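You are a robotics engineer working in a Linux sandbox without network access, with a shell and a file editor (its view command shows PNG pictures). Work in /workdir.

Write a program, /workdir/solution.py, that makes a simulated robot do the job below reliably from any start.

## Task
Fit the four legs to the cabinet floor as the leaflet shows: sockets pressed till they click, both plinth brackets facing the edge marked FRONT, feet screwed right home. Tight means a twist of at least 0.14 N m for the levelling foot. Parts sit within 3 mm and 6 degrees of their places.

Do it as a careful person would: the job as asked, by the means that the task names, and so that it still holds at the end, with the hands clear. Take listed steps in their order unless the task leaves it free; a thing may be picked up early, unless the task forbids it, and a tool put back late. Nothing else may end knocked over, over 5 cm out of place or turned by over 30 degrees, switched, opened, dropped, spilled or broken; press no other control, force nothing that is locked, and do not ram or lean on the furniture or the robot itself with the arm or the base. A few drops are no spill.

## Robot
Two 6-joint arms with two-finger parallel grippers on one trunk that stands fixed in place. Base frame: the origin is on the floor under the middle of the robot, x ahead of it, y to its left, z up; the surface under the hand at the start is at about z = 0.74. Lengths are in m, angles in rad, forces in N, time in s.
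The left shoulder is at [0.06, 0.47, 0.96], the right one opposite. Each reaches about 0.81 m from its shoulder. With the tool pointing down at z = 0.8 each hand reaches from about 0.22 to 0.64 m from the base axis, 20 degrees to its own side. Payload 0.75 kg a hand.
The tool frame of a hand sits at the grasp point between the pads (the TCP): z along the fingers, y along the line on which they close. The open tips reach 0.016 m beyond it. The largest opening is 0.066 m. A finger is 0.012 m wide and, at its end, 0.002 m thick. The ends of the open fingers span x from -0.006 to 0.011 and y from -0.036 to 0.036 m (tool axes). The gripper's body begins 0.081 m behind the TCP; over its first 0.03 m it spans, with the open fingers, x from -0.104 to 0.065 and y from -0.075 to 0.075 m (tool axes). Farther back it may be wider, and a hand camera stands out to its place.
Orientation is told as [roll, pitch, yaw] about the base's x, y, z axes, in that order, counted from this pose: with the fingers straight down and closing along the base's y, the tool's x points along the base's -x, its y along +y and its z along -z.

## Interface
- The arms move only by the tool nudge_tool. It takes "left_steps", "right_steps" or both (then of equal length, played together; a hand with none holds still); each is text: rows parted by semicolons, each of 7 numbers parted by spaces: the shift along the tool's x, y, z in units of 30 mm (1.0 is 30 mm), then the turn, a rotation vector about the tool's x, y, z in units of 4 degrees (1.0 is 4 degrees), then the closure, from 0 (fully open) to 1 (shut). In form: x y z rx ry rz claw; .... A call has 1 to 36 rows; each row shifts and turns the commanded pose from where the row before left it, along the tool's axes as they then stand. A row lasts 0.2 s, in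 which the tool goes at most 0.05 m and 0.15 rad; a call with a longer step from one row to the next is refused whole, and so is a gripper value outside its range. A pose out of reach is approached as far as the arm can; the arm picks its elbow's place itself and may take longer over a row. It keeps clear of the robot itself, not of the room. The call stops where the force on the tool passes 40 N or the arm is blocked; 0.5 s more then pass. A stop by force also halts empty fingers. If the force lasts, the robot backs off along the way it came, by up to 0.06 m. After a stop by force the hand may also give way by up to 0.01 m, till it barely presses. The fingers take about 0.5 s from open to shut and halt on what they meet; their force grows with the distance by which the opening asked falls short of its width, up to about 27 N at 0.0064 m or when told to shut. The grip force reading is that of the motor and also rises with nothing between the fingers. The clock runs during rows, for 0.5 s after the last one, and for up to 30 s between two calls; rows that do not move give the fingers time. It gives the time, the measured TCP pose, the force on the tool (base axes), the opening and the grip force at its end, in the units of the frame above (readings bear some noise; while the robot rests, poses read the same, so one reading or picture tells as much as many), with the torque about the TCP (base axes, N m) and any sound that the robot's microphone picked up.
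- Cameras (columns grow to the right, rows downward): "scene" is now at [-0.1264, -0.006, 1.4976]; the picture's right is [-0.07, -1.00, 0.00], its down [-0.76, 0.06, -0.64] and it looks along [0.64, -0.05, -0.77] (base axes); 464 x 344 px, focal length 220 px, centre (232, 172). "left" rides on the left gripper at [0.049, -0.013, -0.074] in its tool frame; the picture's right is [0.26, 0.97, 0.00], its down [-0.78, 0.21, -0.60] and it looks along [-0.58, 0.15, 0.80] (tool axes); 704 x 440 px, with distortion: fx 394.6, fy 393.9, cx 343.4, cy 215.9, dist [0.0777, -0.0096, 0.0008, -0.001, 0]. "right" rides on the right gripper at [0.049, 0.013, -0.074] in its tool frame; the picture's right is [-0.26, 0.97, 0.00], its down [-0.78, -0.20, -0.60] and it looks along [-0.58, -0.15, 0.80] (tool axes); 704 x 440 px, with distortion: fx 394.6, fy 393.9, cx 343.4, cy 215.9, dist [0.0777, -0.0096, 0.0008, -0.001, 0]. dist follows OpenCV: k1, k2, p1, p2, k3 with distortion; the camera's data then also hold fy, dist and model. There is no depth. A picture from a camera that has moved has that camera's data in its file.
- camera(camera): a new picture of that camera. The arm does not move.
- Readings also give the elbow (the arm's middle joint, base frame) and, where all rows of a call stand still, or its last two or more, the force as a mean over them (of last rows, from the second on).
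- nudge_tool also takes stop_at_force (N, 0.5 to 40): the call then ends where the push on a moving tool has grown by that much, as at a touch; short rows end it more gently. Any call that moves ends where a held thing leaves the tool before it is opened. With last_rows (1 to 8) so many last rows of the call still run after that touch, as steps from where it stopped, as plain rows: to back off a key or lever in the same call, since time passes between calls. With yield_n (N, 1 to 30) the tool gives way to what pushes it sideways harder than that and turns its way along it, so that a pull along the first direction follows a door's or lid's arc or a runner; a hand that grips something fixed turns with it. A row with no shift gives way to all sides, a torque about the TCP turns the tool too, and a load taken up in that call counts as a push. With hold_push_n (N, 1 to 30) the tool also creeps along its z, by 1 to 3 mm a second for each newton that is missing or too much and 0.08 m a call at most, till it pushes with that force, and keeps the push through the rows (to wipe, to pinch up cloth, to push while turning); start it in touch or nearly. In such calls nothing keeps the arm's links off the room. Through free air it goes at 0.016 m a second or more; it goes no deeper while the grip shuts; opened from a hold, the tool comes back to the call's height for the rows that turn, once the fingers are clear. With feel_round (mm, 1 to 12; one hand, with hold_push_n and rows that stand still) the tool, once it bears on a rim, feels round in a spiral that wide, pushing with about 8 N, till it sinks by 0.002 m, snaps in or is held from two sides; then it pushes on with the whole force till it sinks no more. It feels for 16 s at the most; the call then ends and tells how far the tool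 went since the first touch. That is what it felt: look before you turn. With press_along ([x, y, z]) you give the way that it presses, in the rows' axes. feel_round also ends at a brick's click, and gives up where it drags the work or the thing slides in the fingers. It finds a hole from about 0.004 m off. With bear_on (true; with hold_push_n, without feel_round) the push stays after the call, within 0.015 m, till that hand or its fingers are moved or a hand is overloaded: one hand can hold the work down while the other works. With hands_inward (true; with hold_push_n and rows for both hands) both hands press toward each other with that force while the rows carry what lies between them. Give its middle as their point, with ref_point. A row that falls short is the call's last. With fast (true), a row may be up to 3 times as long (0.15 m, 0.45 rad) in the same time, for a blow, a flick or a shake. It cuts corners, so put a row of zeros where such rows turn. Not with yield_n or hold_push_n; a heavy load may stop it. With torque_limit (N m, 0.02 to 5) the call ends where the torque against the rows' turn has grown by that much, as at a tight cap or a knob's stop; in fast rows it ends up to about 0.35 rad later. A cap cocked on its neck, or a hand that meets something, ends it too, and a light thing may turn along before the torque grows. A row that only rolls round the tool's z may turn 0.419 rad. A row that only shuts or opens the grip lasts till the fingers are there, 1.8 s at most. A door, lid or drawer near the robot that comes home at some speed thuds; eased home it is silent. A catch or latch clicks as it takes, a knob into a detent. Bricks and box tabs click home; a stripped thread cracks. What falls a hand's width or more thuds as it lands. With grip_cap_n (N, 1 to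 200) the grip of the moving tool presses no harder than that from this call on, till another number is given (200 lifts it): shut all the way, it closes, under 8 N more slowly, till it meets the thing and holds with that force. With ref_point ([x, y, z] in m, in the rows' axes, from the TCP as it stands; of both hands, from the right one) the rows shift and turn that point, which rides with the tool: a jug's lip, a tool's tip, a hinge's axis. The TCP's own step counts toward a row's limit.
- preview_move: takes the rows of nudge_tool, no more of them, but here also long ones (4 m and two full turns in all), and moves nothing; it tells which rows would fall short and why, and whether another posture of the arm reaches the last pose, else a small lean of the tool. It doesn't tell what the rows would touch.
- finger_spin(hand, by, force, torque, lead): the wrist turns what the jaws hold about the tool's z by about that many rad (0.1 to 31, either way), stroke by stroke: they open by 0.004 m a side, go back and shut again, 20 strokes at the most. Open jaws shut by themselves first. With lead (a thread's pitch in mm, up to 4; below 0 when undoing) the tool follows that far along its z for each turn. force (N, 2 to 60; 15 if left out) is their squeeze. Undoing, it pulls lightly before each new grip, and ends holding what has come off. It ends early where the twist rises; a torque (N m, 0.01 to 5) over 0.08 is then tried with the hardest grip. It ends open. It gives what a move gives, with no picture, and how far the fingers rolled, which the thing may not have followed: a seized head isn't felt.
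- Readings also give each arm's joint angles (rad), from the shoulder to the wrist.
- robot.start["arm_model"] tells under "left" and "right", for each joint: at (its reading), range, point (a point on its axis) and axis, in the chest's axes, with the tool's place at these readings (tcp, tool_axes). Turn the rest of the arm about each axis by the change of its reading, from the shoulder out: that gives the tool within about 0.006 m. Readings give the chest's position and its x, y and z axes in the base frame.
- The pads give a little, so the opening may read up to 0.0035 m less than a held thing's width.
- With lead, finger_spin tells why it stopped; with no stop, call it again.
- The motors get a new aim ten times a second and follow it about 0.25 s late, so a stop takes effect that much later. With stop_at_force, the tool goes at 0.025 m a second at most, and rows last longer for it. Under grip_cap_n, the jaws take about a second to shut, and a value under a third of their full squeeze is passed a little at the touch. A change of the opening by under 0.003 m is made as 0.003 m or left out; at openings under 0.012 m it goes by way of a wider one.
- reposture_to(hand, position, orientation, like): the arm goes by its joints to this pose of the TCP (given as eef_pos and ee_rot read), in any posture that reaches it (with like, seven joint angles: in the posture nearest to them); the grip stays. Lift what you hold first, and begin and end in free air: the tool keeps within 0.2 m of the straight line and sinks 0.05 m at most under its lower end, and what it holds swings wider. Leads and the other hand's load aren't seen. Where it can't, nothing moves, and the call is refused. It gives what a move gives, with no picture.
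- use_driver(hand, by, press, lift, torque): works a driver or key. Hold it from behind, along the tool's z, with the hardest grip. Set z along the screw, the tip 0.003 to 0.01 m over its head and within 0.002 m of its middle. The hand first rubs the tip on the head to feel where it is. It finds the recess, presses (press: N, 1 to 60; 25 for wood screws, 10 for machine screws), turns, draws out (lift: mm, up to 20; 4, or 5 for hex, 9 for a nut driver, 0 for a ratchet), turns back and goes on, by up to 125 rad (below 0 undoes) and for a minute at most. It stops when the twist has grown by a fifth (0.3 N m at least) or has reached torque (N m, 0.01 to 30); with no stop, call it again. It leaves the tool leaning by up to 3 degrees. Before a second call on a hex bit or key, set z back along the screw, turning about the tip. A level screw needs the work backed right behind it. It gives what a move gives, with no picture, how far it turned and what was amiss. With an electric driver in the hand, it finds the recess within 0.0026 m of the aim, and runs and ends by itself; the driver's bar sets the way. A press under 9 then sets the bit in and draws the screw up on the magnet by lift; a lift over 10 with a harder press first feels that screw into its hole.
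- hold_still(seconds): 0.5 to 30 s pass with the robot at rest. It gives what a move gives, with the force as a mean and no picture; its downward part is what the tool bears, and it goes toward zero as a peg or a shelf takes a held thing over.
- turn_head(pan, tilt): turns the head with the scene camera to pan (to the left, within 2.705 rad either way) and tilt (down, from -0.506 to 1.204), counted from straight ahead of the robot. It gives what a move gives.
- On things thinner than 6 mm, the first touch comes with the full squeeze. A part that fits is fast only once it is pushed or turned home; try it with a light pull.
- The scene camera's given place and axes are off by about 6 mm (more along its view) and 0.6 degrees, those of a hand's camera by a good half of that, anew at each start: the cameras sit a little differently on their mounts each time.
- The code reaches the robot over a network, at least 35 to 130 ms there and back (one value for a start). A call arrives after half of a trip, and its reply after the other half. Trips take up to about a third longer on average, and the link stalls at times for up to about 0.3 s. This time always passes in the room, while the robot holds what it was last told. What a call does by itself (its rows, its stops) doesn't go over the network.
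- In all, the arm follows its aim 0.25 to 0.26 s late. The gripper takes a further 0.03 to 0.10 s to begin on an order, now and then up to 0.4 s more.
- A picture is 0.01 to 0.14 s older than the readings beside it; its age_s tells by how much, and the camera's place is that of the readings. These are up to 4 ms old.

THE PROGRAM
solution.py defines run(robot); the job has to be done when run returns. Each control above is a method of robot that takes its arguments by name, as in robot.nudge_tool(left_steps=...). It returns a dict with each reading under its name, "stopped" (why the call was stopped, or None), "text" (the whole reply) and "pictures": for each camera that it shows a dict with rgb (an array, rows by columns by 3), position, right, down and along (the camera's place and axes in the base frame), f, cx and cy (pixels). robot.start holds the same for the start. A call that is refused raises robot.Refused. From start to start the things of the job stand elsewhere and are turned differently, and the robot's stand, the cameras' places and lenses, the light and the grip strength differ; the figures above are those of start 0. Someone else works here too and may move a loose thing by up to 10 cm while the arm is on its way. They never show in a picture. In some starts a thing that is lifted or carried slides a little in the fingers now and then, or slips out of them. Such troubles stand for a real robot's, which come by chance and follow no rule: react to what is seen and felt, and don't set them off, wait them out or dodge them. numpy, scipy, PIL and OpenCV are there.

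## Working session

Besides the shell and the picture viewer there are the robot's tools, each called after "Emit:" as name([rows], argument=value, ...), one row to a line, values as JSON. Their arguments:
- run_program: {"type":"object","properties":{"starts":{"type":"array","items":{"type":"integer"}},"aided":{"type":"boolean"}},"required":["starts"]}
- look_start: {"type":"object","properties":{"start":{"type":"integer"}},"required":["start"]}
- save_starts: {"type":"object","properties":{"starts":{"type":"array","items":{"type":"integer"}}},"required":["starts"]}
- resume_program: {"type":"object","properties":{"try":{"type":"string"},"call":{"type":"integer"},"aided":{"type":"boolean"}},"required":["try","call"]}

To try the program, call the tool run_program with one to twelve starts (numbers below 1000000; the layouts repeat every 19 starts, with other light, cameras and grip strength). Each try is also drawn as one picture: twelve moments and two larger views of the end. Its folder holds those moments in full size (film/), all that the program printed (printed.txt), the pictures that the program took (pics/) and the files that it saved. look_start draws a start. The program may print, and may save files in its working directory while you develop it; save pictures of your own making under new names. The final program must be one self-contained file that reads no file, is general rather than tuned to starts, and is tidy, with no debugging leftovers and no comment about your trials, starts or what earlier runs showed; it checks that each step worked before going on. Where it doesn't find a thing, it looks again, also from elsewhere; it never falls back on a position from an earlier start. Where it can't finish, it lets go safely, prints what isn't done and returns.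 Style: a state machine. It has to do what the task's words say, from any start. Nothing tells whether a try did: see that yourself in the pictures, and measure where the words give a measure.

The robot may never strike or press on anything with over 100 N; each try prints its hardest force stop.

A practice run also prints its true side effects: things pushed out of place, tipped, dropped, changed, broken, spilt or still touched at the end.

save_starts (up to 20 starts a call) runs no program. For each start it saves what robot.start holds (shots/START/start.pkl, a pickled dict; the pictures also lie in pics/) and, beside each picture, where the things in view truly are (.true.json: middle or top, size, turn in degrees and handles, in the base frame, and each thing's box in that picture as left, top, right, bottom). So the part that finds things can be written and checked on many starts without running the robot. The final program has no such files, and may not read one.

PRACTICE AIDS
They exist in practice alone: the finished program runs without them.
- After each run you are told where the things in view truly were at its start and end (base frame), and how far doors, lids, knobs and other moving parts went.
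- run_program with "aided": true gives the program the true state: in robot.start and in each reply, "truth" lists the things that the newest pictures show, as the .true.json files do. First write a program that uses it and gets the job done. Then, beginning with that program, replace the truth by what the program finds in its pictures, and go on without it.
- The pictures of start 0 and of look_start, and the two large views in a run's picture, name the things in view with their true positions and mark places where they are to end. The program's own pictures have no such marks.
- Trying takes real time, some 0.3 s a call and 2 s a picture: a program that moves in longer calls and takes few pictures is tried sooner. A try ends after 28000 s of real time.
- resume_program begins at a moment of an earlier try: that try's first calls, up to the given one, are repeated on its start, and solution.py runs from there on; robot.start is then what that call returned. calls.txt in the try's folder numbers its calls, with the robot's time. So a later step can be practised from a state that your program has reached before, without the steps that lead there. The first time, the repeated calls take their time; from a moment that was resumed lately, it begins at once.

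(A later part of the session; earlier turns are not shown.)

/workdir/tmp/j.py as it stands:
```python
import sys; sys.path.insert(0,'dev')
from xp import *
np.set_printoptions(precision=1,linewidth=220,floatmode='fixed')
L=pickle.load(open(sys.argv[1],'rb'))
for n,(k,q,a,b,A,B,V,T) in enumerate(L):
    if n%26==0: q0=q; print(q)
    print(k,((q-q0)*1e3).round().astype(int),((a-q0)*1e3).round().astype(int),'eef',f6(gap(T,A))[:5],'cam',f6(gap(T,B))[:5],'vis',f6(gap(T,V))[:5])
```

```bash
cd /workdir; python3 tmp/j.py runs/011_start1/log.pkl | sed 's/  */ /g'
```

```text
[ 0.7 0.9 1.0 -0.1 1.3 0.6]
zero [0 0 0 0 0 0] [ 1 1 -1 0 0 2] eef [ 1.0 1.1 0.2 -0.5 0.7] cam [ 1.0 0.6 0.4 -0.6 0.8] vis [ 1.6 0.2 0.1 -0.5 0.9]
zero [0 2 0 0 0 0] [ 1 2 -3 0 1 1] eef [ 0.8 1.0 0.1 -0.5 0.7] cam [ 0.9 0.5 0.3 -0.5 0.8] vis [ 1.5 0.2 0.1 -0.5 0.9]
zero [ 0 2 -1 0 -2 0] [ 1 2 -4 0 1 1] eef [ 0.7 1.0 0.1 -0.5 0.7] cam [ 0.8 0.4 0.3 -0.5 0.8] vis [ 1.3 0.1 0.0 -0.5 0.9]
tiny [ 0 2 -1 0 -2 0] [ 1 3 -5 0 2 1] eef [ 0.6 0.9 0.1 -0.5 0.7] cam [ 0.6 0.4 0.3 -0.5 0.8] vis [ 1.0 0.1 0.1 -0.5 0.9]
tiny [ 0 2 -1 0 -2 0] [ 0 4 -7 0 2 0] eef [ 0.1 1.2 0.4 -0.5 0.7] cam [ 0.6 0.3 0.3 -0.5 0.7] vis [ 1.1 -0.0 -0.0 -0.5 0.9]
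tiny [ 0 2 -1 0 -2 0] [ 0 5 -7 0 2 0] eef [-0.0 1.2 0.4 -0.5 0.7] cam [ 0.5 0.3 0.3 -0.5 0.7] vis [ 0.9 -0.0 0.1 -0.5 0.8]
tiny [ 0 2 -3 0 -2 0] [ 0 5 -9 0 3 0] eef [-0.1 1.1 0.5 -0.5 0.7] cam [ 0.4 0.3 0.3 -0.5 0.7] vis [ 0.8 -0.0 0.1 -0.5 0.8]
tiny [ 0 2 -3 0 -2 0] [ 0 3 -4 1 -2 0] eef [-0.2 1.1 0.5 -0.3 0.6] cam [-0.0 0.1 0.6 -0.5 0.7] vis [ 0.3 0.1 0.6 -0.5 0.7]
tiny [ 0 2 -3 0 -2 0] [ 0 3 -4 1 -2 0] eef [-0.2 1.1 0.5 -0.3 0.6] cam [-0.0 0.1 0.6 -0.5 0.7] vis [ 0.3 0.1 0.7 -0.5 0.7]
tiny [ 0 3 -3 0 -2 0] [ 0 4 -5 1 -2 0] eef [-0.3 1.1 0.5 -0.3 0.6] cam [-0.1 -0.0 0.6 -0.5 0.7] vis [ 0.3 0.1 0.6 -0.5 0.7]
tiny [ 0 3 -3 0 -2 0] [-1 4 -6 1 -2 0] eef [-0.4 1.1 0.6 -0.3 0.6] cam [-0.1 -0.0 0.7 -0.5 0.7] vis [ 0.2 -0.0 0.5 -0.5 0.8]
tiny [ 0 3 -5 0 -2 0] [ 0 4 -6 1 -1 0] eef [-0.4 1.0 0.6 -0.3 0.6] cam [-0.2 -0.0 0.7 -0.5 0.7] vis [ 0.1 -0.0 0.6 -0.5 0.7]
tiny [ 0 3 -5 0 -2 0] [ 0 4 -6 1 -1 0] eef [-0.3 0.9 0.3 -0.3 0.6] cam [-0.3 -0.0 0.7 -0.5 0.7] vis [ 0.1 0.0 0.7 -0.5 0.7]
long [ 0 3 -5 0 -2 0] [ 0 4 -7 1 -1 0] eef [-0.4 0.9 0.4 -0.3 0.6] cam [-0.4 -0.0 0.8 -0.5 0.7] vis [-0.1 -0.0 0.8 -0.5 0.7]
long [ 0 3 -5 0 -2 0] [ 0 5 -8 1 -1 0] eef [-0.5 0.9 0.5 -0.3 0.6] cam [-0.5 -0.0 0.8 -0.5 0.7] vis [-0.1 -0.1 0.7 -0.5 0.7]
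long [ 0 3 -5 0 -2 0] [ 0 5 -8 1 -1 1] eef [-0.5 0.9 0.6 -0.3 0.6] cam [-0.6 -0.0 0.9 -0.5 0.7] vis [-0.2 -0.1 0.9 -0.5 0.7]
long [ 0 5 -5 0 -2 0] [ 0 6 -8 1 -1 1] eef [-0.6 0.9 0.7 -0.3 0.6] cam [-0.6 -0.0 1.0 -0.5 0.7] vis [-0.2 -0.1 0.9 -0.5 0.7]
long [ 0 5 -7 0 -2 0] [-1 6 -9 1 0 1] eef [-0.7 0.9 0.8 -0.3 0.6] cam [-0.6 0.2 1.1 -0.5 0.6] vis [-0.4 0.0 1.2 -0.5 0.7]
down [ 0 5 -7 0 -9 0] [ 0 5 -7 0 -9 0] eef [-1.9 0.2 0.7 -0.1 0.2] cam [-1.6 -0.5 1.4 -0.2 0.3] vis [-1.6 -0.7 1.5 -0.2 0.3]
down [ 0 7 -5 0 -16 0] [ 0 7 -7 -1 -13 0] eef [-2.5 -0.1 1.9 -0.0 0.1] cam [-2.2 -1.1 2.3 -0.1 0.1] vis [-2.2 -1.0 2.7 -0.1 0.1]
down [ 0 9 -3 0 -20 0] [ 0 10 -5 -1 -18 0] eef [-2.4 -0.2 4.1 -0.0 0.1] cam [-2.3 -0.9 4.5 -0.1 0.2] vis [-2.2 -1.0 4.7 -0.1 0.2]
down [ -2 12 0 0 -25 0] [ 0 13 -3 -1 -23 1] eef [-2.4 -0.1 6.2 -0.1 0.1] cam [-2.2 -0.7 6.5 -0.1 0.1] vis [-2.3 -0.9 6.8 -0.1 0.1]
down [ -2 16 2 0 -30 0] [ 0 17 0 -1 -28 1] eef [-2.0 0.3 9.4 -0.2 0.2] cam [-1.7 -0.5 9.7 -0.2 0.3] vis [-1.2 -0.9 9.2 -0.2 0.4]
down [ -2 19 2 0 -33 0] [ -1 20 3 0 -34 0] eef [-2.1 0.2 11.6 -0.1 0.2] cam [-2.1 -0.7 11.8 -0.2 0.3] vis [-1.6 -1.0 11.5 -0.2 0.4]
down [ -2 21 6 0 -40 0] [ -1 21 5 -1 -39 2] eef [-2.4 0.3 13.1 -0.1 0.1] cam [-2.3 -0.5 13.5 -0.1 0.2] vis [-2.3 -0.7 13.8 -0.1 0.2]
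down [ -2 24 7 0 -46 0] [ -1 23 6 0 -45 -1] eef [-2.5 0.1 14.9 0.1 0.1] cam [-2.5 -0.7 15.2 -0.1 0.1] vis [-2.6 -0.7 15.7 -0.1 0.1]
[ 0.7 0.6 1.6 -0.1 1.0 0.7]
zero [0 0 0 0 0 0] [ 0 1 -1 2 1 -1] eef [-0.6 1.3 2.6 0.0 0.1] cam [-0.8 0.7 2.8 -0.1 0.1] vis [-0.7 0.5 3.3 -0.1 -0.0]
zero [0 0 2 0 0 0] [ 0 1 0 2 0 -1] eef [-0.5 1.5 2.8 0.0 0.1] cam [-0.5 0.7 3.1 -0.1 0.1] vis [-0.5 0.5 3.5 -0.1 0.0]
zero [0 2 2 0 0 0] [0 1 0 1 0 0] eef [-0.4 1.5 2.9 -0.0 0.1] cam [-0.4 0.9 3.3 -0.1 0.1] vis [-0.3 0.6 3.7 -0.1 0.1]
tiny [0 2 2 0 0 0] [ 0 2 0 2 1 -1] eef [-0.3 1.6 3.0 -0.0 0.1] cam [-0.4 0.8 3.3 -0.1 0.1] vis [-0.3 0.6 3.9 -0.1 0.1]
tiny [0 2 2 0 0 0] [ 0 2 1 2 0 -1] eef [-0.2 1.6 3.1 -0.0 0.1] cam [-0.4 0.8 3.4 -0.1 0.2] vis [-0.1 0.6 4.0 -0.1 0.1]
tiny [0 2 2 0 0 0] [ 0 2 1 2 0 -1] eef [-0.1 1.6 3.2 -0.0 0.1] cam [-0.2 0.9 3.5 -0.2 0.2] vis [-0.1 0.6 4.1 -0.1 0.1]
tiny [0 2 2 0 0 0] [1 2 1 2 0 0] eef [-0.0 1.4 3.5 -0.0 0.1] cam [-0.1 0.9 3.6 -0.2 0.2] vis [ 0.0 0.7 4.2 -0.1 0.1]
tiny [0 2 2 0 0 0] [ 1 2 2 2 -1 0] eef [ 0.1 1.4 3.6 -0.0 0.1] cam [-0.0 0.9 3.7 -0.2 0.2] vis [ 0.1 0.7 4.3 -0.2 0.1]
tiny [0 2 2 0 0 0] [ 1 2 2 2 -1 0] eef [ 0.1 1.5 3.8 -0.0 0.1] cam [ 0.0 0.9 3.8 -0.2 0.2] vis [ 0.2 0.7 4.4 -0.2 0.1]
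tiny [0 2 2 0 0 0] [2 3 1 0 0 2] eef [ 0.2 1.5 3.9 -0.1 0.1] cam [ 0.5 0.8 4.0 -0.2 0.2] vis [ 0.3 0.7 4.5 -0.2 0.2]
tiny [0 2 2 0 0 0] [2 3 1 0 0 3] eef [ 0.3 1.5 4.0 -0.1 0.1] cam [ 0.7 0.8 4.1 -0.2 0.2] vis [ 0.3 0.8 4.7 -0.2 0.2]
tiny [0 4 3 0 0 0] [1 3 2 2 1 1] eef [ 0.6 1.8 4.0 -0.1 0.2] cam [ 0.7 0.8 4.2 -0.2 0.3] vis [ 0.4 0.8 4.7 -0.2 0.2]
tiny [0 4 3 0 0 1] [1 3 2 2 1 1] eef [ 0.6 1.8 4.1 -0.1 0.2] cam [ 0.8 0.9 4.4 -0.3 0.3] vis [ 0.5 0.8 4.8 -0.2 0.2]
long [2 4 3 0 0 1] [1 3 3 1 0 1] eef [ 0.8 1.9 4.3 -0.1 0.2] cam [ 0.9 0.9 4.6 -0.3 0.3] vis [ 0.7 0.8 5.0 -0.3 0.2]
long [2 4 3 0 0 1] [ 2 3 4 1 -1 1] eef [ 0.9 1.9 4.4 -0.1 0.2] cam [ 0.8 1.0 4.8 -0.3 0.3] vis [ 0.8 0.8 5.2 -0.3 0.2]
long [2 4 3 0 0 1] [ 2 4 3 1 -1 0] eef [ 0.9 1.7 4.6 -0.1 0.2] cam [ 0.9 1.0 5.0 -0.3 0.3] vis [ 0.9 0.8 5.4 -0.3 0.2]
long [2 4 3 0 0 1] [3 4 2 0 0 2] eef [ 1.0 1.7 4.8 -0.3 0.2] cam [ 1.1 1.0 5.2 -0.3 0.3] vis [ 1.0 0.9 5.6 -0.3 0.2]
long [2 4 3 0 0 1] [2 5 1 1 2 0] eef [ 1.1 1.7 4.9 -0.3 0.3] cam [ 1.2 1.1 5.3 -0.4 0.3] vis [ 1.1 0.9 5.7 -0.3 0.3]
down [ 2 4 3 0 -4 1] [ 3 5 2 1 -1 1] eef [ 0.9 1.4 5.0 -0.2 0.2] cam [ 1.0 0.8 5.2 -0.3 0.3] vis [ 0.8 0.6 5.8 -0.2 0.2]
down [ 2 6 3 0 -7 1] [ 2 5 2 0 -5 1] eef [ 0.3 1.1 5.2 -0.1 0.0] cam [ 0.6 0.4 5.5 -0.1 0.1] vis [ 0.3 0.1 5.9 -0.1 0.0]
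down [ 2 9 3 0 -12 1] [ 2 11 3 1 -10 1] eef [ 0.3 1.1 7.7 -0.1 0.1] cam [ 0.4 0.3 7.8 -0.2 0.1] vis [ 0.3 0.0 8.2 -0.1 0.1]
down [ 2 11 9 0 -19 1] [ 2 11 6 1 -16 1] eef [0.3 1.3 8.8 0.0 0.0] cam [ 0.5 0.5 9.6 -0.1 0.1] vis [ 0.2 0.0 9.3 -0.1 -0.1]
down [ 2 14 10 0 -23 1] [ 2 16 8 1 -22 1] eef [ 0.4 1.2 11.2 0.0 0.0] cam [ 0.6 0.4 11.5 -0.1 0.1] vis [ 0.5 0.3 11.7 -0.1 0.0]
down [ 2 18 10 0 -28 1] [ 2 19 10 1 -27 2] eef [ 0.6 1.4 13.2 0.0 0.0] cam [ 0.9 0.7 13.4 -0.1 0.1] vis [ 0.5 0.4 13.9 -0.1 0.0]
down [ 2 21 12 0 -33 1] [ 2 22 12 1 -32 2] eef [ 0.7 1.5 14.9 0.0 0.0] cam [ 0.6 0.7 15.4 -0.1 0.1] vis [ 0.5 0.5 15.3 -0.1 -0.0]
down [ 2 25 14 0 -39 1] [ 2 26 12 1 -36 2] eef [ 0.4 1.5 17.0 -0.0 0.0] cam [ 0.6 0.6 17.6 -0.1 0.0] vis [ 0.5 0.4 17.6 -0.1 -0.0]
```

```bash
cd /workdir; ls; wc -l src/* dev/*; cat src/10_geometry.py src/40_arm.py
```

```text
dev
mont.py
pics
runs
shots
solution.py
src
start0
tmp
    100 src/10_geometry.py
     84 src/20_shapes.py
     99 src/22_models.py
    219 src/30_vision.py
    168 src/40_arm.py
     80 src/45_survey.py
      0 dev/__pycache__
     56 dev/lib.py
     40 dev/old.py
    113 dev/parts.py
     30 dev/u.py
     30 dev/x0.py
     55 dev/xp.py
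   1074 total
# ----------------------------------------------------------------------------
# Rigid-body helpers
# ----------------------------------------------------------------------------

DEG = np.pi / 180
UP = np.array([0.0, 0.0, 1.0])
TOOL_DOWN = np.diag([-1.0, 1.0, -1.0])


def unit(v):
    v = np.asarray(v, float)
    return v / np.maximum(np.linalg.norm(v, axis=-1, keepdims=True), 1e-12)


def wrap(angle, period=2 * np.pi):
    return (angle + period / 2) % period - period / 2


def exp_rot(vector):
    return cv2.Rodrigues(np.array(vector, float))[0]


def log_rot(matrix):
    return Rotation.from_matrix(matrix).as_rotvec()


def nearest_rotation(matrix):
    u, _, vt = np.linalg.svd(matrix)
    return u @ vt


def frame(position=(0, 0, 0), rotation=None):
    pose = np.eye(4)
    pose[:3, 3] = position
    if rotation is not None:
        pose[:3, :3] = rotation
    return pose


def upright(x=0.0, y=0.0, z=0.0, yaw=0.0):
    return frame((x, y, z), exp_rot((0, 0, yaw)))


def inverse(pose):
    return frame(-pose[:3, :3].T @ pose[:3, 3], pose[:3, :3].T)


def moved(pose, points):
    return np.asarray(points, float) @ pose[:3, :3].T + pose[:3, 3]


def shifted(pose, offset):
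    """The pose shifted along the axes it is given in."""
    return frame(pose[:3, 3] + offset, pose[:3, :3])


def nudged(pose, twist):
    """The pose shifted and turned along its own axes."""
    return pose @ frame(twist[:3], exp_rot(twist[3:]))


def gap(pose, other):
    """The twist that takes pose to other, in the axes of pose."""
    step = inverse(pose) @ other
    return np.r_[step[:3, 3], log_rot(step[:3, :3])]


def transport(pose):
    """The matrix that turns a twist in the axes of a pose into one in the axes it is given in."""
    turn = pose[:3, :3]
    return np.block([[turn, np.cross(pose[:3, 3], turn.T).T], [np.zeros((3, 3)), turn]])


def blend(pose, other, share):
    return nudged(pose, share * gap(pose, other))


def yaw_of(pose):
    return np.arctan2(pose[1, 0] - pose[0, 1], pose[0, 0] + pose[1, 1])


def lean_of(pose):
    return np.arccos(np.clip(pose[2, 2], -1, 1))


def levelled(pose, z=None):
    return upright(pose[0, 3], pose[1, 3], pose[2, 3] if z is None else z, yaw_of(pose))


def spread(shift, height, lean, turn):
    """Standard deviations of a pose: sideways and up in mm, lean and turn in degrees."""
    return np.array([shift / 1e3, shift / 1e3, height / 1e3, lean * DEG, lean * DEG, turn * DEG])



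def doubt_of(sigma, pivot=(0, 0, 0)):
    """The covariance of a twist whose parts are independent about a pivot."""
    carry = transport(frame(pivot))
    return carry @ np.diag(np.square(sigma)) @ carry.T

# ----------------------------------------------------------------------------
# One arm: its true pose, and moves that allow for its sag and friction
# ----------------------------------------------------------------------------

JOINTS = [0, 1, 3, 4, 5, 6]
FULL_OPENING = 0.066
SAG = np.array([0, -21, -6, 0, 0, 0]) / 1e3
PLAY = np.array([5, 15, 7, 3.5, 5, 5.5]) / 1e3
# Joint offsets, tool twist, give of four joints under gravity, and the shoulder's twist.
ERROR_SIGMA = np.r_[np.array([1.5, 1, 1, 3.5, 2.5, 3]) * DEG, spread(0.7, 1.5, 0.2, 0.2),
                    [0.02, 0.03, 0.03, 0.04], spread(1.5, 1.5, 0.3, 0.3)]
LEFT_CAMERA = frame((0.0487, -0.0128, -0.0737), exp_rot(np.array([-31.19, -23.96, 72.42]) * DEG))
RIGHT_CAMERA = np.diag([1.0, -1, 1, 1]) @ LEFT_CAMERA @ np.diag([-1.0, 1, 1, 1])


class Arm:
    """Poses are those of the true tool unless they are called readings. slack is how far
    each motor's aim is taken to lie from its joint, within the play that friction leaves."""

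    def __init__(self, robot, side):
        self.robot, self.side = robot, side
        self.sign = 1 if side == "left" else -1
        model, chest = robot.start["arm_model"][side], np.array(robot.start["chest position"])
        self.zero = np.array(model["at"])[JOINTS]
        self.limits = np.array(model["range"])[JOINTS].T
        self.pivots = np.array(model["point"])[JOINTS] + chest
        self.axes = unit(np.array(model["axis"])[JOINTS])
        self.tip = frame(model["tcp"] + chest, nearest_rotation(np.array(model["tool_axes"]).T))
        self.shoulder = self.pivots[1]
        self.span = np.linalg.norm(np.diff(self.pivots[[1, 2, 4]], axis=0), axis=1).sum()
        self.hand_length = np.linalg.norm(self.tip[:3, 3] - self.pivots[4])
        self.drawn_mount = self.mount = LEFT_CAMERA if side == "left" else RIGHT_CAMERA
        self.errors = np.zeros(len(ERROR_SIGMA))
        self.slack = np.zeros(6)
        self.claw = 0.0
        self.read(robot.start)

    def chain(self, angles):
        """The tool's pose, and each joint's pivot and axis, at these angles."""
        pose, pivots, axes = np.eye(4), np.empty((6, 3)), np.empty((6, 3))
        for j in range(6):
            pivots[j], axes[j] = moved(pose, self.pivots[j]), pose[:3, :3] @ self.axes[j]
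            turn = exp_rot(self.axes[j] * (angles[j] - self.zero[j]))
            pose = pose @ frame(self.pivots[j] - turn @ self.pivots[j], turn)
        return pose @ self.tip, pivots, axes

    def levers(self, angles):
        """How gravity bears on the second to fifth joint."""
        pose, pivots, axes = self.chain(angles)
        weights = np.array([(pivots[2] + pivots[4]) / 2, pivots[4], pose[:3, 3], pose[:3, 3]])
        return np.sum(np.cross(weights - pivots[1:5], -UP) * axes[1:5], 1)

    def true_chain(self, angles):
        offsets = self.errors[:6] + np.r_[0, self.levers(angles) * self.errors[12:16], 0]
        pose, pivots, axes = self.chain(angles + offsets)
        stand = nudged(frame(self.shoulder), self.errors[16:]) @ frame(-self.shoulder)
        return stand @ nudged(pose, self.errors[6:12]), moved(stand, pivots), axes @ stand[:3, :3].T

    def error_slopes(self, angles):
        """The tool's pose, and how it shifts and turns in the base's axes with each error."""
        pose, pivots, axes = self.true_chain(angles)
        joints = screws(axes, pivots, pose[:3, 3])
        stand = np.c_[np.eye(6)[:, :3], screws(np.eye(3), self.shoulder, pose[:3, 3])]
        return pose, np.c_[joints, np.kron(np.eye(2), pose[:3, :3]), joints[:, 1:5] * self.levers(angles), stand]

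    def solve(self, target, angles, chain):
        """The joint angles near the given ones that bring the chain closest to the target."""
        for _ in range(40):
            pose, pivots, axes = chain(angles)
            miss = np.r_[target[:3, 3] - pose[:3, 3], log_rot(target[:3, :3] @ pose[:3, :3].T)]
            if np.abs(miss).max() < 2e-5:
                break
            slopes = screws(axes, pivots, pose[:3, 3])
            step = np.linalg.solve(slopes.T @ slopes + 2e-5 * np.eye(6), slopes.T @ miss)
            angles = np.clip(angles + step * min(1, 0.3 / np.abs(step).max()), *self.limits)
        return angles

    def stretch(self, pose):
        """The share of the arm's full span that a pose needs."""
        return np.linalg.norm(pose[:3, 3] - self.hand_length * pose[:3, 2] - self.shoulder) / self.span

    def read(self, reply):
        side = self.side
        turn = Rotation.from_euler("xyz", reply[side + "_ee_rot"]).as_matrix() @ TOOL_DOWN
        angles = np.array(reply[side + "_joint angles"])[JOINTS]
        self.angles = self.solve(frame(reply[side + "_eef_pos"], turn), angles, self.chain)
        self.opening = reply[side + "_opening"]
        self.force = np.array(reply[side + "_wrist_force"])
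        self.reply = reply
        return reply

    @property
    def pose(self):
        return self.true_chain(self.angles)[0]

    def move(self, *targets, speed=0.2, rest=0, **options):
        """Takes the tool through the targets in straight lines."""
        angles, slack, pose = self.angles, self.slack, self.pose
        aim = self.chain(angles + SAG + slack)[0]
        rows = []
        for target in targets:
            way = gap(pose, target)
            count = int(max(np.linalg.norm(way[:3]) / (0.2 * speed), np.linalg.norm(way[3:]) / (0.6 * speed))) + 1
            for k in range(count):
                goal = self.solve(blend(pose, target, (k + 1) / count), angles, self.true_chain)
                slack = np.clip(slack + 8 * (goal - angles), np.minimum(slack, -0.85 * PLAY), np.maximum(slack, 0.85 * PLAY))
                angles, last, aim = goal, aim, self.chain(goal + SAG + slack)[0]
                rows += split(last, aim)
            pose = target
        rows += [np.zeros(6)] * rest
        for first in range(0, len(rows), 36):
            if self.send(rows[first:first + 36], **options)["stopped"]:
                break
        self.slack = np.clip(slack + angles - self.angles, -PLAY, PLAY)
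        return self.reply

    def send(self, rows, **options):
        text = "; ".join(" ".join("%.5f" % value for value in (*row[:3] / 0.03, *row[3:] / (4 * DEG), self.claw)) for row in rows)
        return self.read(self.robot.nudge_tool(**{self.side + "_steps": text}, **options))

    def miss(self, target, point=(0, 0, 0)):
        """How far a point of the tool is from its target, with a degree counted as a millimetre."""
        pose = self.pose
        return max(np.linalg.norm((moved(pose, point) - moved(target, point)) * (1, 1, 0.5)),
                   np.linalg.norm(gap(pose, target)[3:]) / DEG / 1e3)

    def settle(self, target, within, point=(0, 0, 0), tries=5):
        for _ in range(tries):
            if self.miss(target, point) < within:
                return True
            self.move(target, rest=1)
        return self.miss(target, point) < within

    def grip(self, opening, **options):
        self.claw = float(np.clip(1 - opening / FULL_OPENING, 0, 1))
        return self.send([np.zeros(6)] * 2, **options)

    def look(self):
        return self.picture(self.robot.camera(camera=self.side)["pictures"][self.side])

    def picture(self, data):
        picture = Picture(data)
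        self.angles = self.solve(picture.pose @ inverse(self.drawn_mount), self.angles, self.chain)
        picture.pose = self.pose @ self.mount
        picture.screens = [(finger_shape(self.opening), inverse(self.mount), 0.0007)]
        return picture

    def find_mount(self, data):
        """Learns where the camera sits on the hand from the fingers' edges in one of its pictures."""
        doubt = doubt_of(spread(3.5, 4, 0.2, 0.2))
        fit = locate(Picture(data), finger_shape(self.opening), inverse(self.drawn_mount), doubt, count=5000)
        if fit.match > 0.6:
            self.mount = inverse(fit.pose)
        return fit.match > 0.6


def screws(axes, pivots, point):
    """Columns of the shift and turn at a point for unit turns about the axes."""
    return np.vstack([np.cross(axes, point - pivots).T, axes.T])


def split(pose, other):
    """The way between two poses as rows that the robot accepts."""
    way = gap(pose, other)
    count = int(max(np.linalg.norm(way[:3]) / 0.049, np.linalg.norm(way[3:]) / 0.147)) + 1
    stops = [blend(pose, other, k / count) for k in range(count + 1)]
    return [gap(a, b) for a, b in zip(stops, stops[1:])]
wc: dev/__pycache__: Is a directory
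```

```bash
cd /workdir; cat src/20_shapes.py src/22_models.py src/45_survey.py
```

```text
# ----------------------------------------------------------------------------
# Edge models of the parts
# ----------------------------------------------------------------------------

class Shape:
    """Sampled edges of a thing, and the convex solids that can hide them.

    An edge's side is +1 where the thing's own colour lies to the left of it, seen
    from above; otherwise the side is worked out from the silhouette."""

    def __init__(self, colour):
        self.colour = colour
        self.points, self.tangents, self.sides = [], [], []
        self.solids, self.barrels = [], []

    def edge(self, points, tangents, side=0):
        self.points.append(points)
        self.tangents.append(np.broadcast_to(unit(tangents), points.shape))
        self.sides.append(np.full(len(points), side))

    def line(self, a, b, count, side=0):
        a, b = np.array(a, float), np.array(b, float)
        self.edge(a + np.outer((np.arange(count) + 0.5) / count, b - a), b - a, side)

    def arc(self, radius, z, count, centre=(0, 0), span=(0, 2 * np.pi), side=0):
        a = span[0] + (span[1] - span[0]) * (np.arange(count) + 0.5) / count
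        self.edge(np.c_[centre[0] + radius * np.cos(a), centre[1] + radius * np.sin(a), np.full(count, z)],
                  np.c_[-np.sin(a), np.cos(a), np.zeros(count)], side)

    def rectangle(self, xs, ys, z, counts, side=0):
        corners = [(xs[0], ys[0], z), (xs[1], ys[0], z), (xs[1], ys[1], z), (xs[0], ys[1], z)]
        for i in range(4):
            self.line(corners[i], corners[(i + 1) % 4], counts[i % 2], side)

    def hull(self, corners):
        planes = np.unique(ConvexHull(corners).equations.round(7), axis=0)
        self.solids.append(planes)

    def prism(self, polygon, zs):
        self.hull([(x, y, z) for x, y in polygon for z in zs])

    def box(self, xs, ys, zs, counts, solid=True):
        if solid:
            self.prism([(x, y) for x in xs for y in ys], zs)
        for z in zs:
            self.rectangle(xs, ys, z, counts)
        for x in xs:
            for y in ys:
                self.line((x, y, zs[0]), (x, y, zs[1]), counts[2])

    def cylinder(self, radius, zs, counts, centre=(0, 0), rims=(0, 1), solid=True):
        if solid:
            self.prism(ring_points(radius, np.arange(32) * np.pi / 16) + centre, zs)
        for i in rims:
            self.arc(radius, zs[i], counts[0], centre)
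        self.barrels.append((np.array(centre, float), radius, zs, counts[1]))

    def samples(self, eye):
        """All edge samples, with the outlines of the cylinders as seen from the eye."""
        extra = Shape(self.colour)
        for centre, radius, zs, count in self.barrels:
            offset = eye[:2] - centre
            half = np.arccos(min(radius / np.linalg.norm(offset), 1.0))
            for a in np.arctan2(offset[1], offset[0]) + np.array([half, -half]):
                x, y = centre + radius * np.array([np.cos(a), np.sin(a)])
                extra.line((x, y, zs[0]), (x, y, zs[1]), count)
        return (np.vstack(self.points + extra.points), np.vstack(self.tangents + extra.tangents),
                np.concatenate(self.sides + extra.sides))

    def blocks(self, eye, points, length=1.0, margin=0.0):
        """Whether the sight lines from the eye to the points pass through the shape."""
        hit = np.zeros(len(points), bool)
        rays = points - eye
        for planes in self.solids:
            depth = planes[:, :3] @ eye + planes[:, 3] - margin
            rate = rays @ planes[:, :3].T
            rate[np.abs(rate) < 1e-12] = 1e-12
            cross = -depth / rate
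            enter = np.where(rate < 0, cross, 0.0).max(1)
            leave = np.where(rate > 0, cross, length).min(1)
            hit |= np.maximum(enter, 0) < np.minimum(leave, length)
        return hit


# Every part's frame has its origin on the leg's axis, in the face that it rests on when fitted.
# The floor's frame lies in the middle of its top, with x pointing away from the FRONT edge.
FLOOR_HALF = (0.140, 0.182)
FLOOR_THICK = 0.018
LABEL_X, LABEL_HALF = (-0.134, -0.0895), 0.0597
LEG_X, LEG_Y = 0.085, 0.135
PEG_X, PEG_Y, PEG_LENGTH = 0.026, 0.016, 0.011
SOCKET_TOP = 0.030
TENON_LENGTH, FLANGE_TOP, TUBE_TOP = 0.024, 0.010, 0.0616
STEM_LENGTH, DISC_TOP = 0.0277, 0.014
BRACKET_TOP = 0.015
CORNERS = [(1, 1), (1, -1), (-1, 1), (-1, -1)]


def ring_points(radius, angles):
    return np.c_[radius * np.cos(angles), radius * np.sin(angles)]


def floor_shape():
    shape = Shape("white")
    shape.rectangle((-FLOOR_HALF[0], FLOOR_HALF[0]), (-FLOOR_HALF[1], FLOOR_HALF[1]), 0, (40, 50), 1)
    shape.rectangle(LABEL_X, (-LABEL_HALF, LABEL_HALF), 0, (8, 20), -1)
    for a, b in CORNERS:
        for c, d in CORNERS:
            shape.arc(0.0047, 0, 12, (a * LEG_X + c * PEG_X, b * LEG_Y + d * PEG_Y), side=-1)
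    return shape


def socket_shape():
    shape = Shape("black")
    boss, mouth, pocket, plate, chamfer = 0.0201, 0.014, 0.01243, 0.005, 0.0015
    shape.box((-0.038, 0.038), (-0.028, 0.028), (0.0003, plate - 0.0003), (24, 18, 0))
    shape.box((-boss, boss), (-boss, boss), (plate, SOCKET_TOP), (16, 16, 8), solid=False)
    wall = [(boss, plate), (boss, SOCKET_TOP), (mouth, SOCKET_TOP), (pocket, SOCKET_TOP - chamfer), (pocket, plate)]
    for quarter in range(4):
        shape.hull(moved(upright(yaw=quarter * np.pi / 2), [(x, w * x, z) for x, z in wall for w in (1, -1)]))
    shape.prism([(a * boss, b * boss) for a, b in CORNERS], (plate, SOCKET_TOP - 2 * chamfer))
    shape.rectangle((-mouth, mouth), (-mouth, mouth), SOCKET_TOP, (10, 10))
    shape.rectangle((-pocket, pocket), (-pocket, pocket), SOCKET_TOP - chamfer, (10, 10), 1)
    return shape


def tube_shape():
    shape = Shape("black")
    shape.box((-0.012, 0.012), (-0.012, 0.012), (0.001 - TENON_LENGTH, 0), (8, 8, 8))
    shape.cylinder(0.020, (0, FLANGE_TOP - 0.0005), (48, 3))
    shape.cylinder(0.016, (FLANGE_TOP, TUBE_TOP - 0.0007), (48, 24), solid=False)
    shape.prism(ring_points(0.016, np.arange(32) * np.pi / 16), (FLANGE_TOP, TUBE_TOP - 0.0018))
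    for eighth in range(8):
        angles = (eighth + np.linspace(0, 1, 5)) * np.pi / 4
        shape.hull([(x, y, TUBE_TOP - drop) for radius, drop in ((0.016, 0.0025), (0.016, 0.0007), (0.0153, 0))
                    for x, y in ring_points(radius, angles)])
    shape.arc(0.013, TUBE_TOP, 36)
    shape.arc(0.0114, TUBE_TOP - 0.00155, 48, side=1)
    return shape


def foot_shape():
    shape = Shape("grey")
    shape.cylinder(0.026, (0.0015, DISC_TOP - 0.0015), (60, 4))
    shape.cylinder(0.0245, (0, DISC_TOP), (60, 0))
    shape.cylinder(0.0097, (0.001 - STEM_LENGTH, 0), (16, 10), rims=(0,))
    return shape


def bracket_shape():
    shape = Shape("orange")
    inner, outer, neck, gap_angle = 0.0165, 0.021, 0.0076, 46 * DEG
    back, face, half = -0.028, -0.0324, 0.0238
    neck_angle, heights = np.arcsin(neck / outer), (0, BRACKET_TOP)
    for z in heights:
        shape.arc(inner, z, 36, span=(gap_angle, 2 * np.pi - gap_angle))
        shape.arc(outer, z, 18, span=(gap_angle, np.pi - neck_angle))
        shape.arc(outer, z, 18, span=(np.pi + neck_angle, 2 * np.pi - gap_angle))
        for y in (neck, -neck):
            shape.line((-outer, y, z), (back, y, z), 3)
    cuts = np.linspace(gap_angle, 2 * np.pi - gap_angle, 13)
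    for a, b in zip(cuts, cuts[1:]):
        shape.prism(np.vstack([ring_points(outer, np.linspace(a, b, 4)), ring_points(inner + 0.0003, [a, b])]), heights)
    for radius in (inner, outer):
        for x, y in ring_points(radius, [gap_angle, -gap_angle]):
            shape.line((x, y, 0), (x, y, BRACKET_TOP), 5)
    shape.prism([(x, y) for x in (back, -inner - 0.001) for y in (-neck, neck)], heights)
    shape.box((face, back), (-half, half), heights, (1, 18, 5))
    return shape


def finger_shape(opening):
    """Both fingers in the tool's frame: their sharp outer edges, and their bulk as far back as the camera sees."""
    shape = Shape("black")
    for w in (1, -1):
        tip = np.array([(x, w * (opening / 2 + y), 0.016) for x in (-0.0014, 0.0083) for y in (0, 0.0021)])
        root = np.array([(x, w * (opening / 2 + y), -0.035) for x in (-0.0196, 0.0187) for y in (0.005, 0.0239)])
        shape.hull(np.vstack([tip, tip + 1.6 * (root - tip)]))
        shape.line(tip[0], tip[2], 8)
        shape.line(tip[0], root[0], 30)
        shape.line(tip[3], root[3], 30)
    return shape

# ----------------------------------------------------------------------------
# Calibration of both arms on the cabinet floor, whose place is tracked with them
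# ----------------------------------------------------------------------------

class Survey:
    """Least squares over all sightings of the floor. Each time that the floor may have
    moved it gets a new place (x, y, yaw), tied loosely to the one before."""

    def __init__(self, arms, place, top):
        self.arms, self.top, self.first = arms, top, np.array(place, float)
        self.places, self.ties = [self.first.copy()], [np.array([0.015, 0.015, 3 * DEG])]
        self.lift = 0.0
        self.sightings = []
        self.update()

    @property
    def floor(self):
        return self.floor_at(len(self.places) - 1)

    def floor_at(self, era):
        x, y, yaw = self.places[era]
        return upright(x, y, self.top + self.lift, yaw)

    def loosen(self, shift, turn, expected=None):
        """Allows for the floor having moved by about so many mm and degrees."""
        if not self.sightings or self.sightings[-1][2] == len(self.places) - 1:
            self.places.append(self.places[-1].copy())
            self.ties.append(np.zeros(3))
        self.ties[-1] = np.hypot(self.ties[-1], [shift / 1e3, shift / 1e3, turn * DEG])
        self.update(rounds=1)
        if expected is not None:
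            self.places[-1] = np.array([*expected[:2, 3], yaw_of(expected)])

    def slopes(self, arm, angles, era):
        """The floor's expected pose in the camera's frame, and its twist for each unknown."""
        tool, rates = arm.error_slopes(angles)
        floor = self.floor_at(era)
        size, first = len(ERROR_SIGMA), self.arms.index(arm) * len(ERROR_SIGMA)
        table = np.zeros((6, 2 * size + 1 + 3 * len(self.places)))
        table[:3, first:first + size] = -rates[:3] - np.cross(rates[3:].T, floor[:3, 3] - tool[:3, 3]).T
        table[3:, first:first + size] = -rates[3:]
        table[2, 2 * size] = 1
        table[[0, 1, 5], 2 * size + 1 + 3 * era + np.arange(3)] = 1
        return inverse(tool @ arm.mount) @ floor, np.kron(np.eye(2), floor[:3, :3].T) @ table

    def expect(self, arm):
        """The floor's pose in the arm's camera's frame, and the covariance of its twist."""
        pose, table = self.slopes(arm, arm.angles, len(self.places) - 1)
        return pose, table @ self.covariance @ table.T

    def add(self, arm, fit):
        at_tool = transport(inverse(fit.pose) @ inverse(arm.mount))
        noise = at_tool @ np.diag(spread(0.5, 0.5, 0.12, 0.12) ** 2) @ at_tool.T
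        weight = np.linalg.inv(np.linalg.inv(fit.information + np.eye(6)) + noise)
        self.sightings.append((arm, arm.angles, len(self.places) - 1, fit.pose, weight))
        self.update(rounds=4 if len(self.sightings) < 12 else 2)

    def update(self, rounds=1):
        size = len(ERROR_SIGMA)
        for turn in range(rounds):
            state = np.r_[self.arms[0].errors, self.arms[1].errors, self.lift, np.ravel(self.places)]
            prior = np.eye(len(state))
            prior[2 * size + 4:, 2 * size + 1:-3] -= np.eye(len(state) - 2 * size - 4)
            sigma = np.r_[ERROR_SIGMA, ERROR_SIGMA, 0.01, np.ravel(self.ties)]
            centre = np.zeros(len(state))
            centre[2 * size + 1:2 * size + 4] = self.first
            normal = prior.T @ (prior / sigma[:, None] ** 2)
            pull = prior.T @ ((centre - prior @ state) / sigma ** 2)
            for index, (arm, angles, era, seen, weight) in enumerate(self.sightings):
                pose, table = self.slopes(arm, angles, era)
                miss = gap(pose, seen)
                fresh = turn < rounds - 1 and index == len(self.sightings) - 1
                trust = 1.0 if fresh else 1 / (1 + miss @ weight @ miss / 15)
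                normal += trust * table.T @ weight @ table
                pull += trust * table.T @ weight @ miss
            self.covariance = np.linalg.inv(normal)
            state += self.covariance @ pull
            self.arms[0].errors, self.arms[1].errors = state[:size], state[size:2 * size]
            self.lift, self.places = state[2 * size], list(state[2 * size + 1:].reshape(-1, 3))
```

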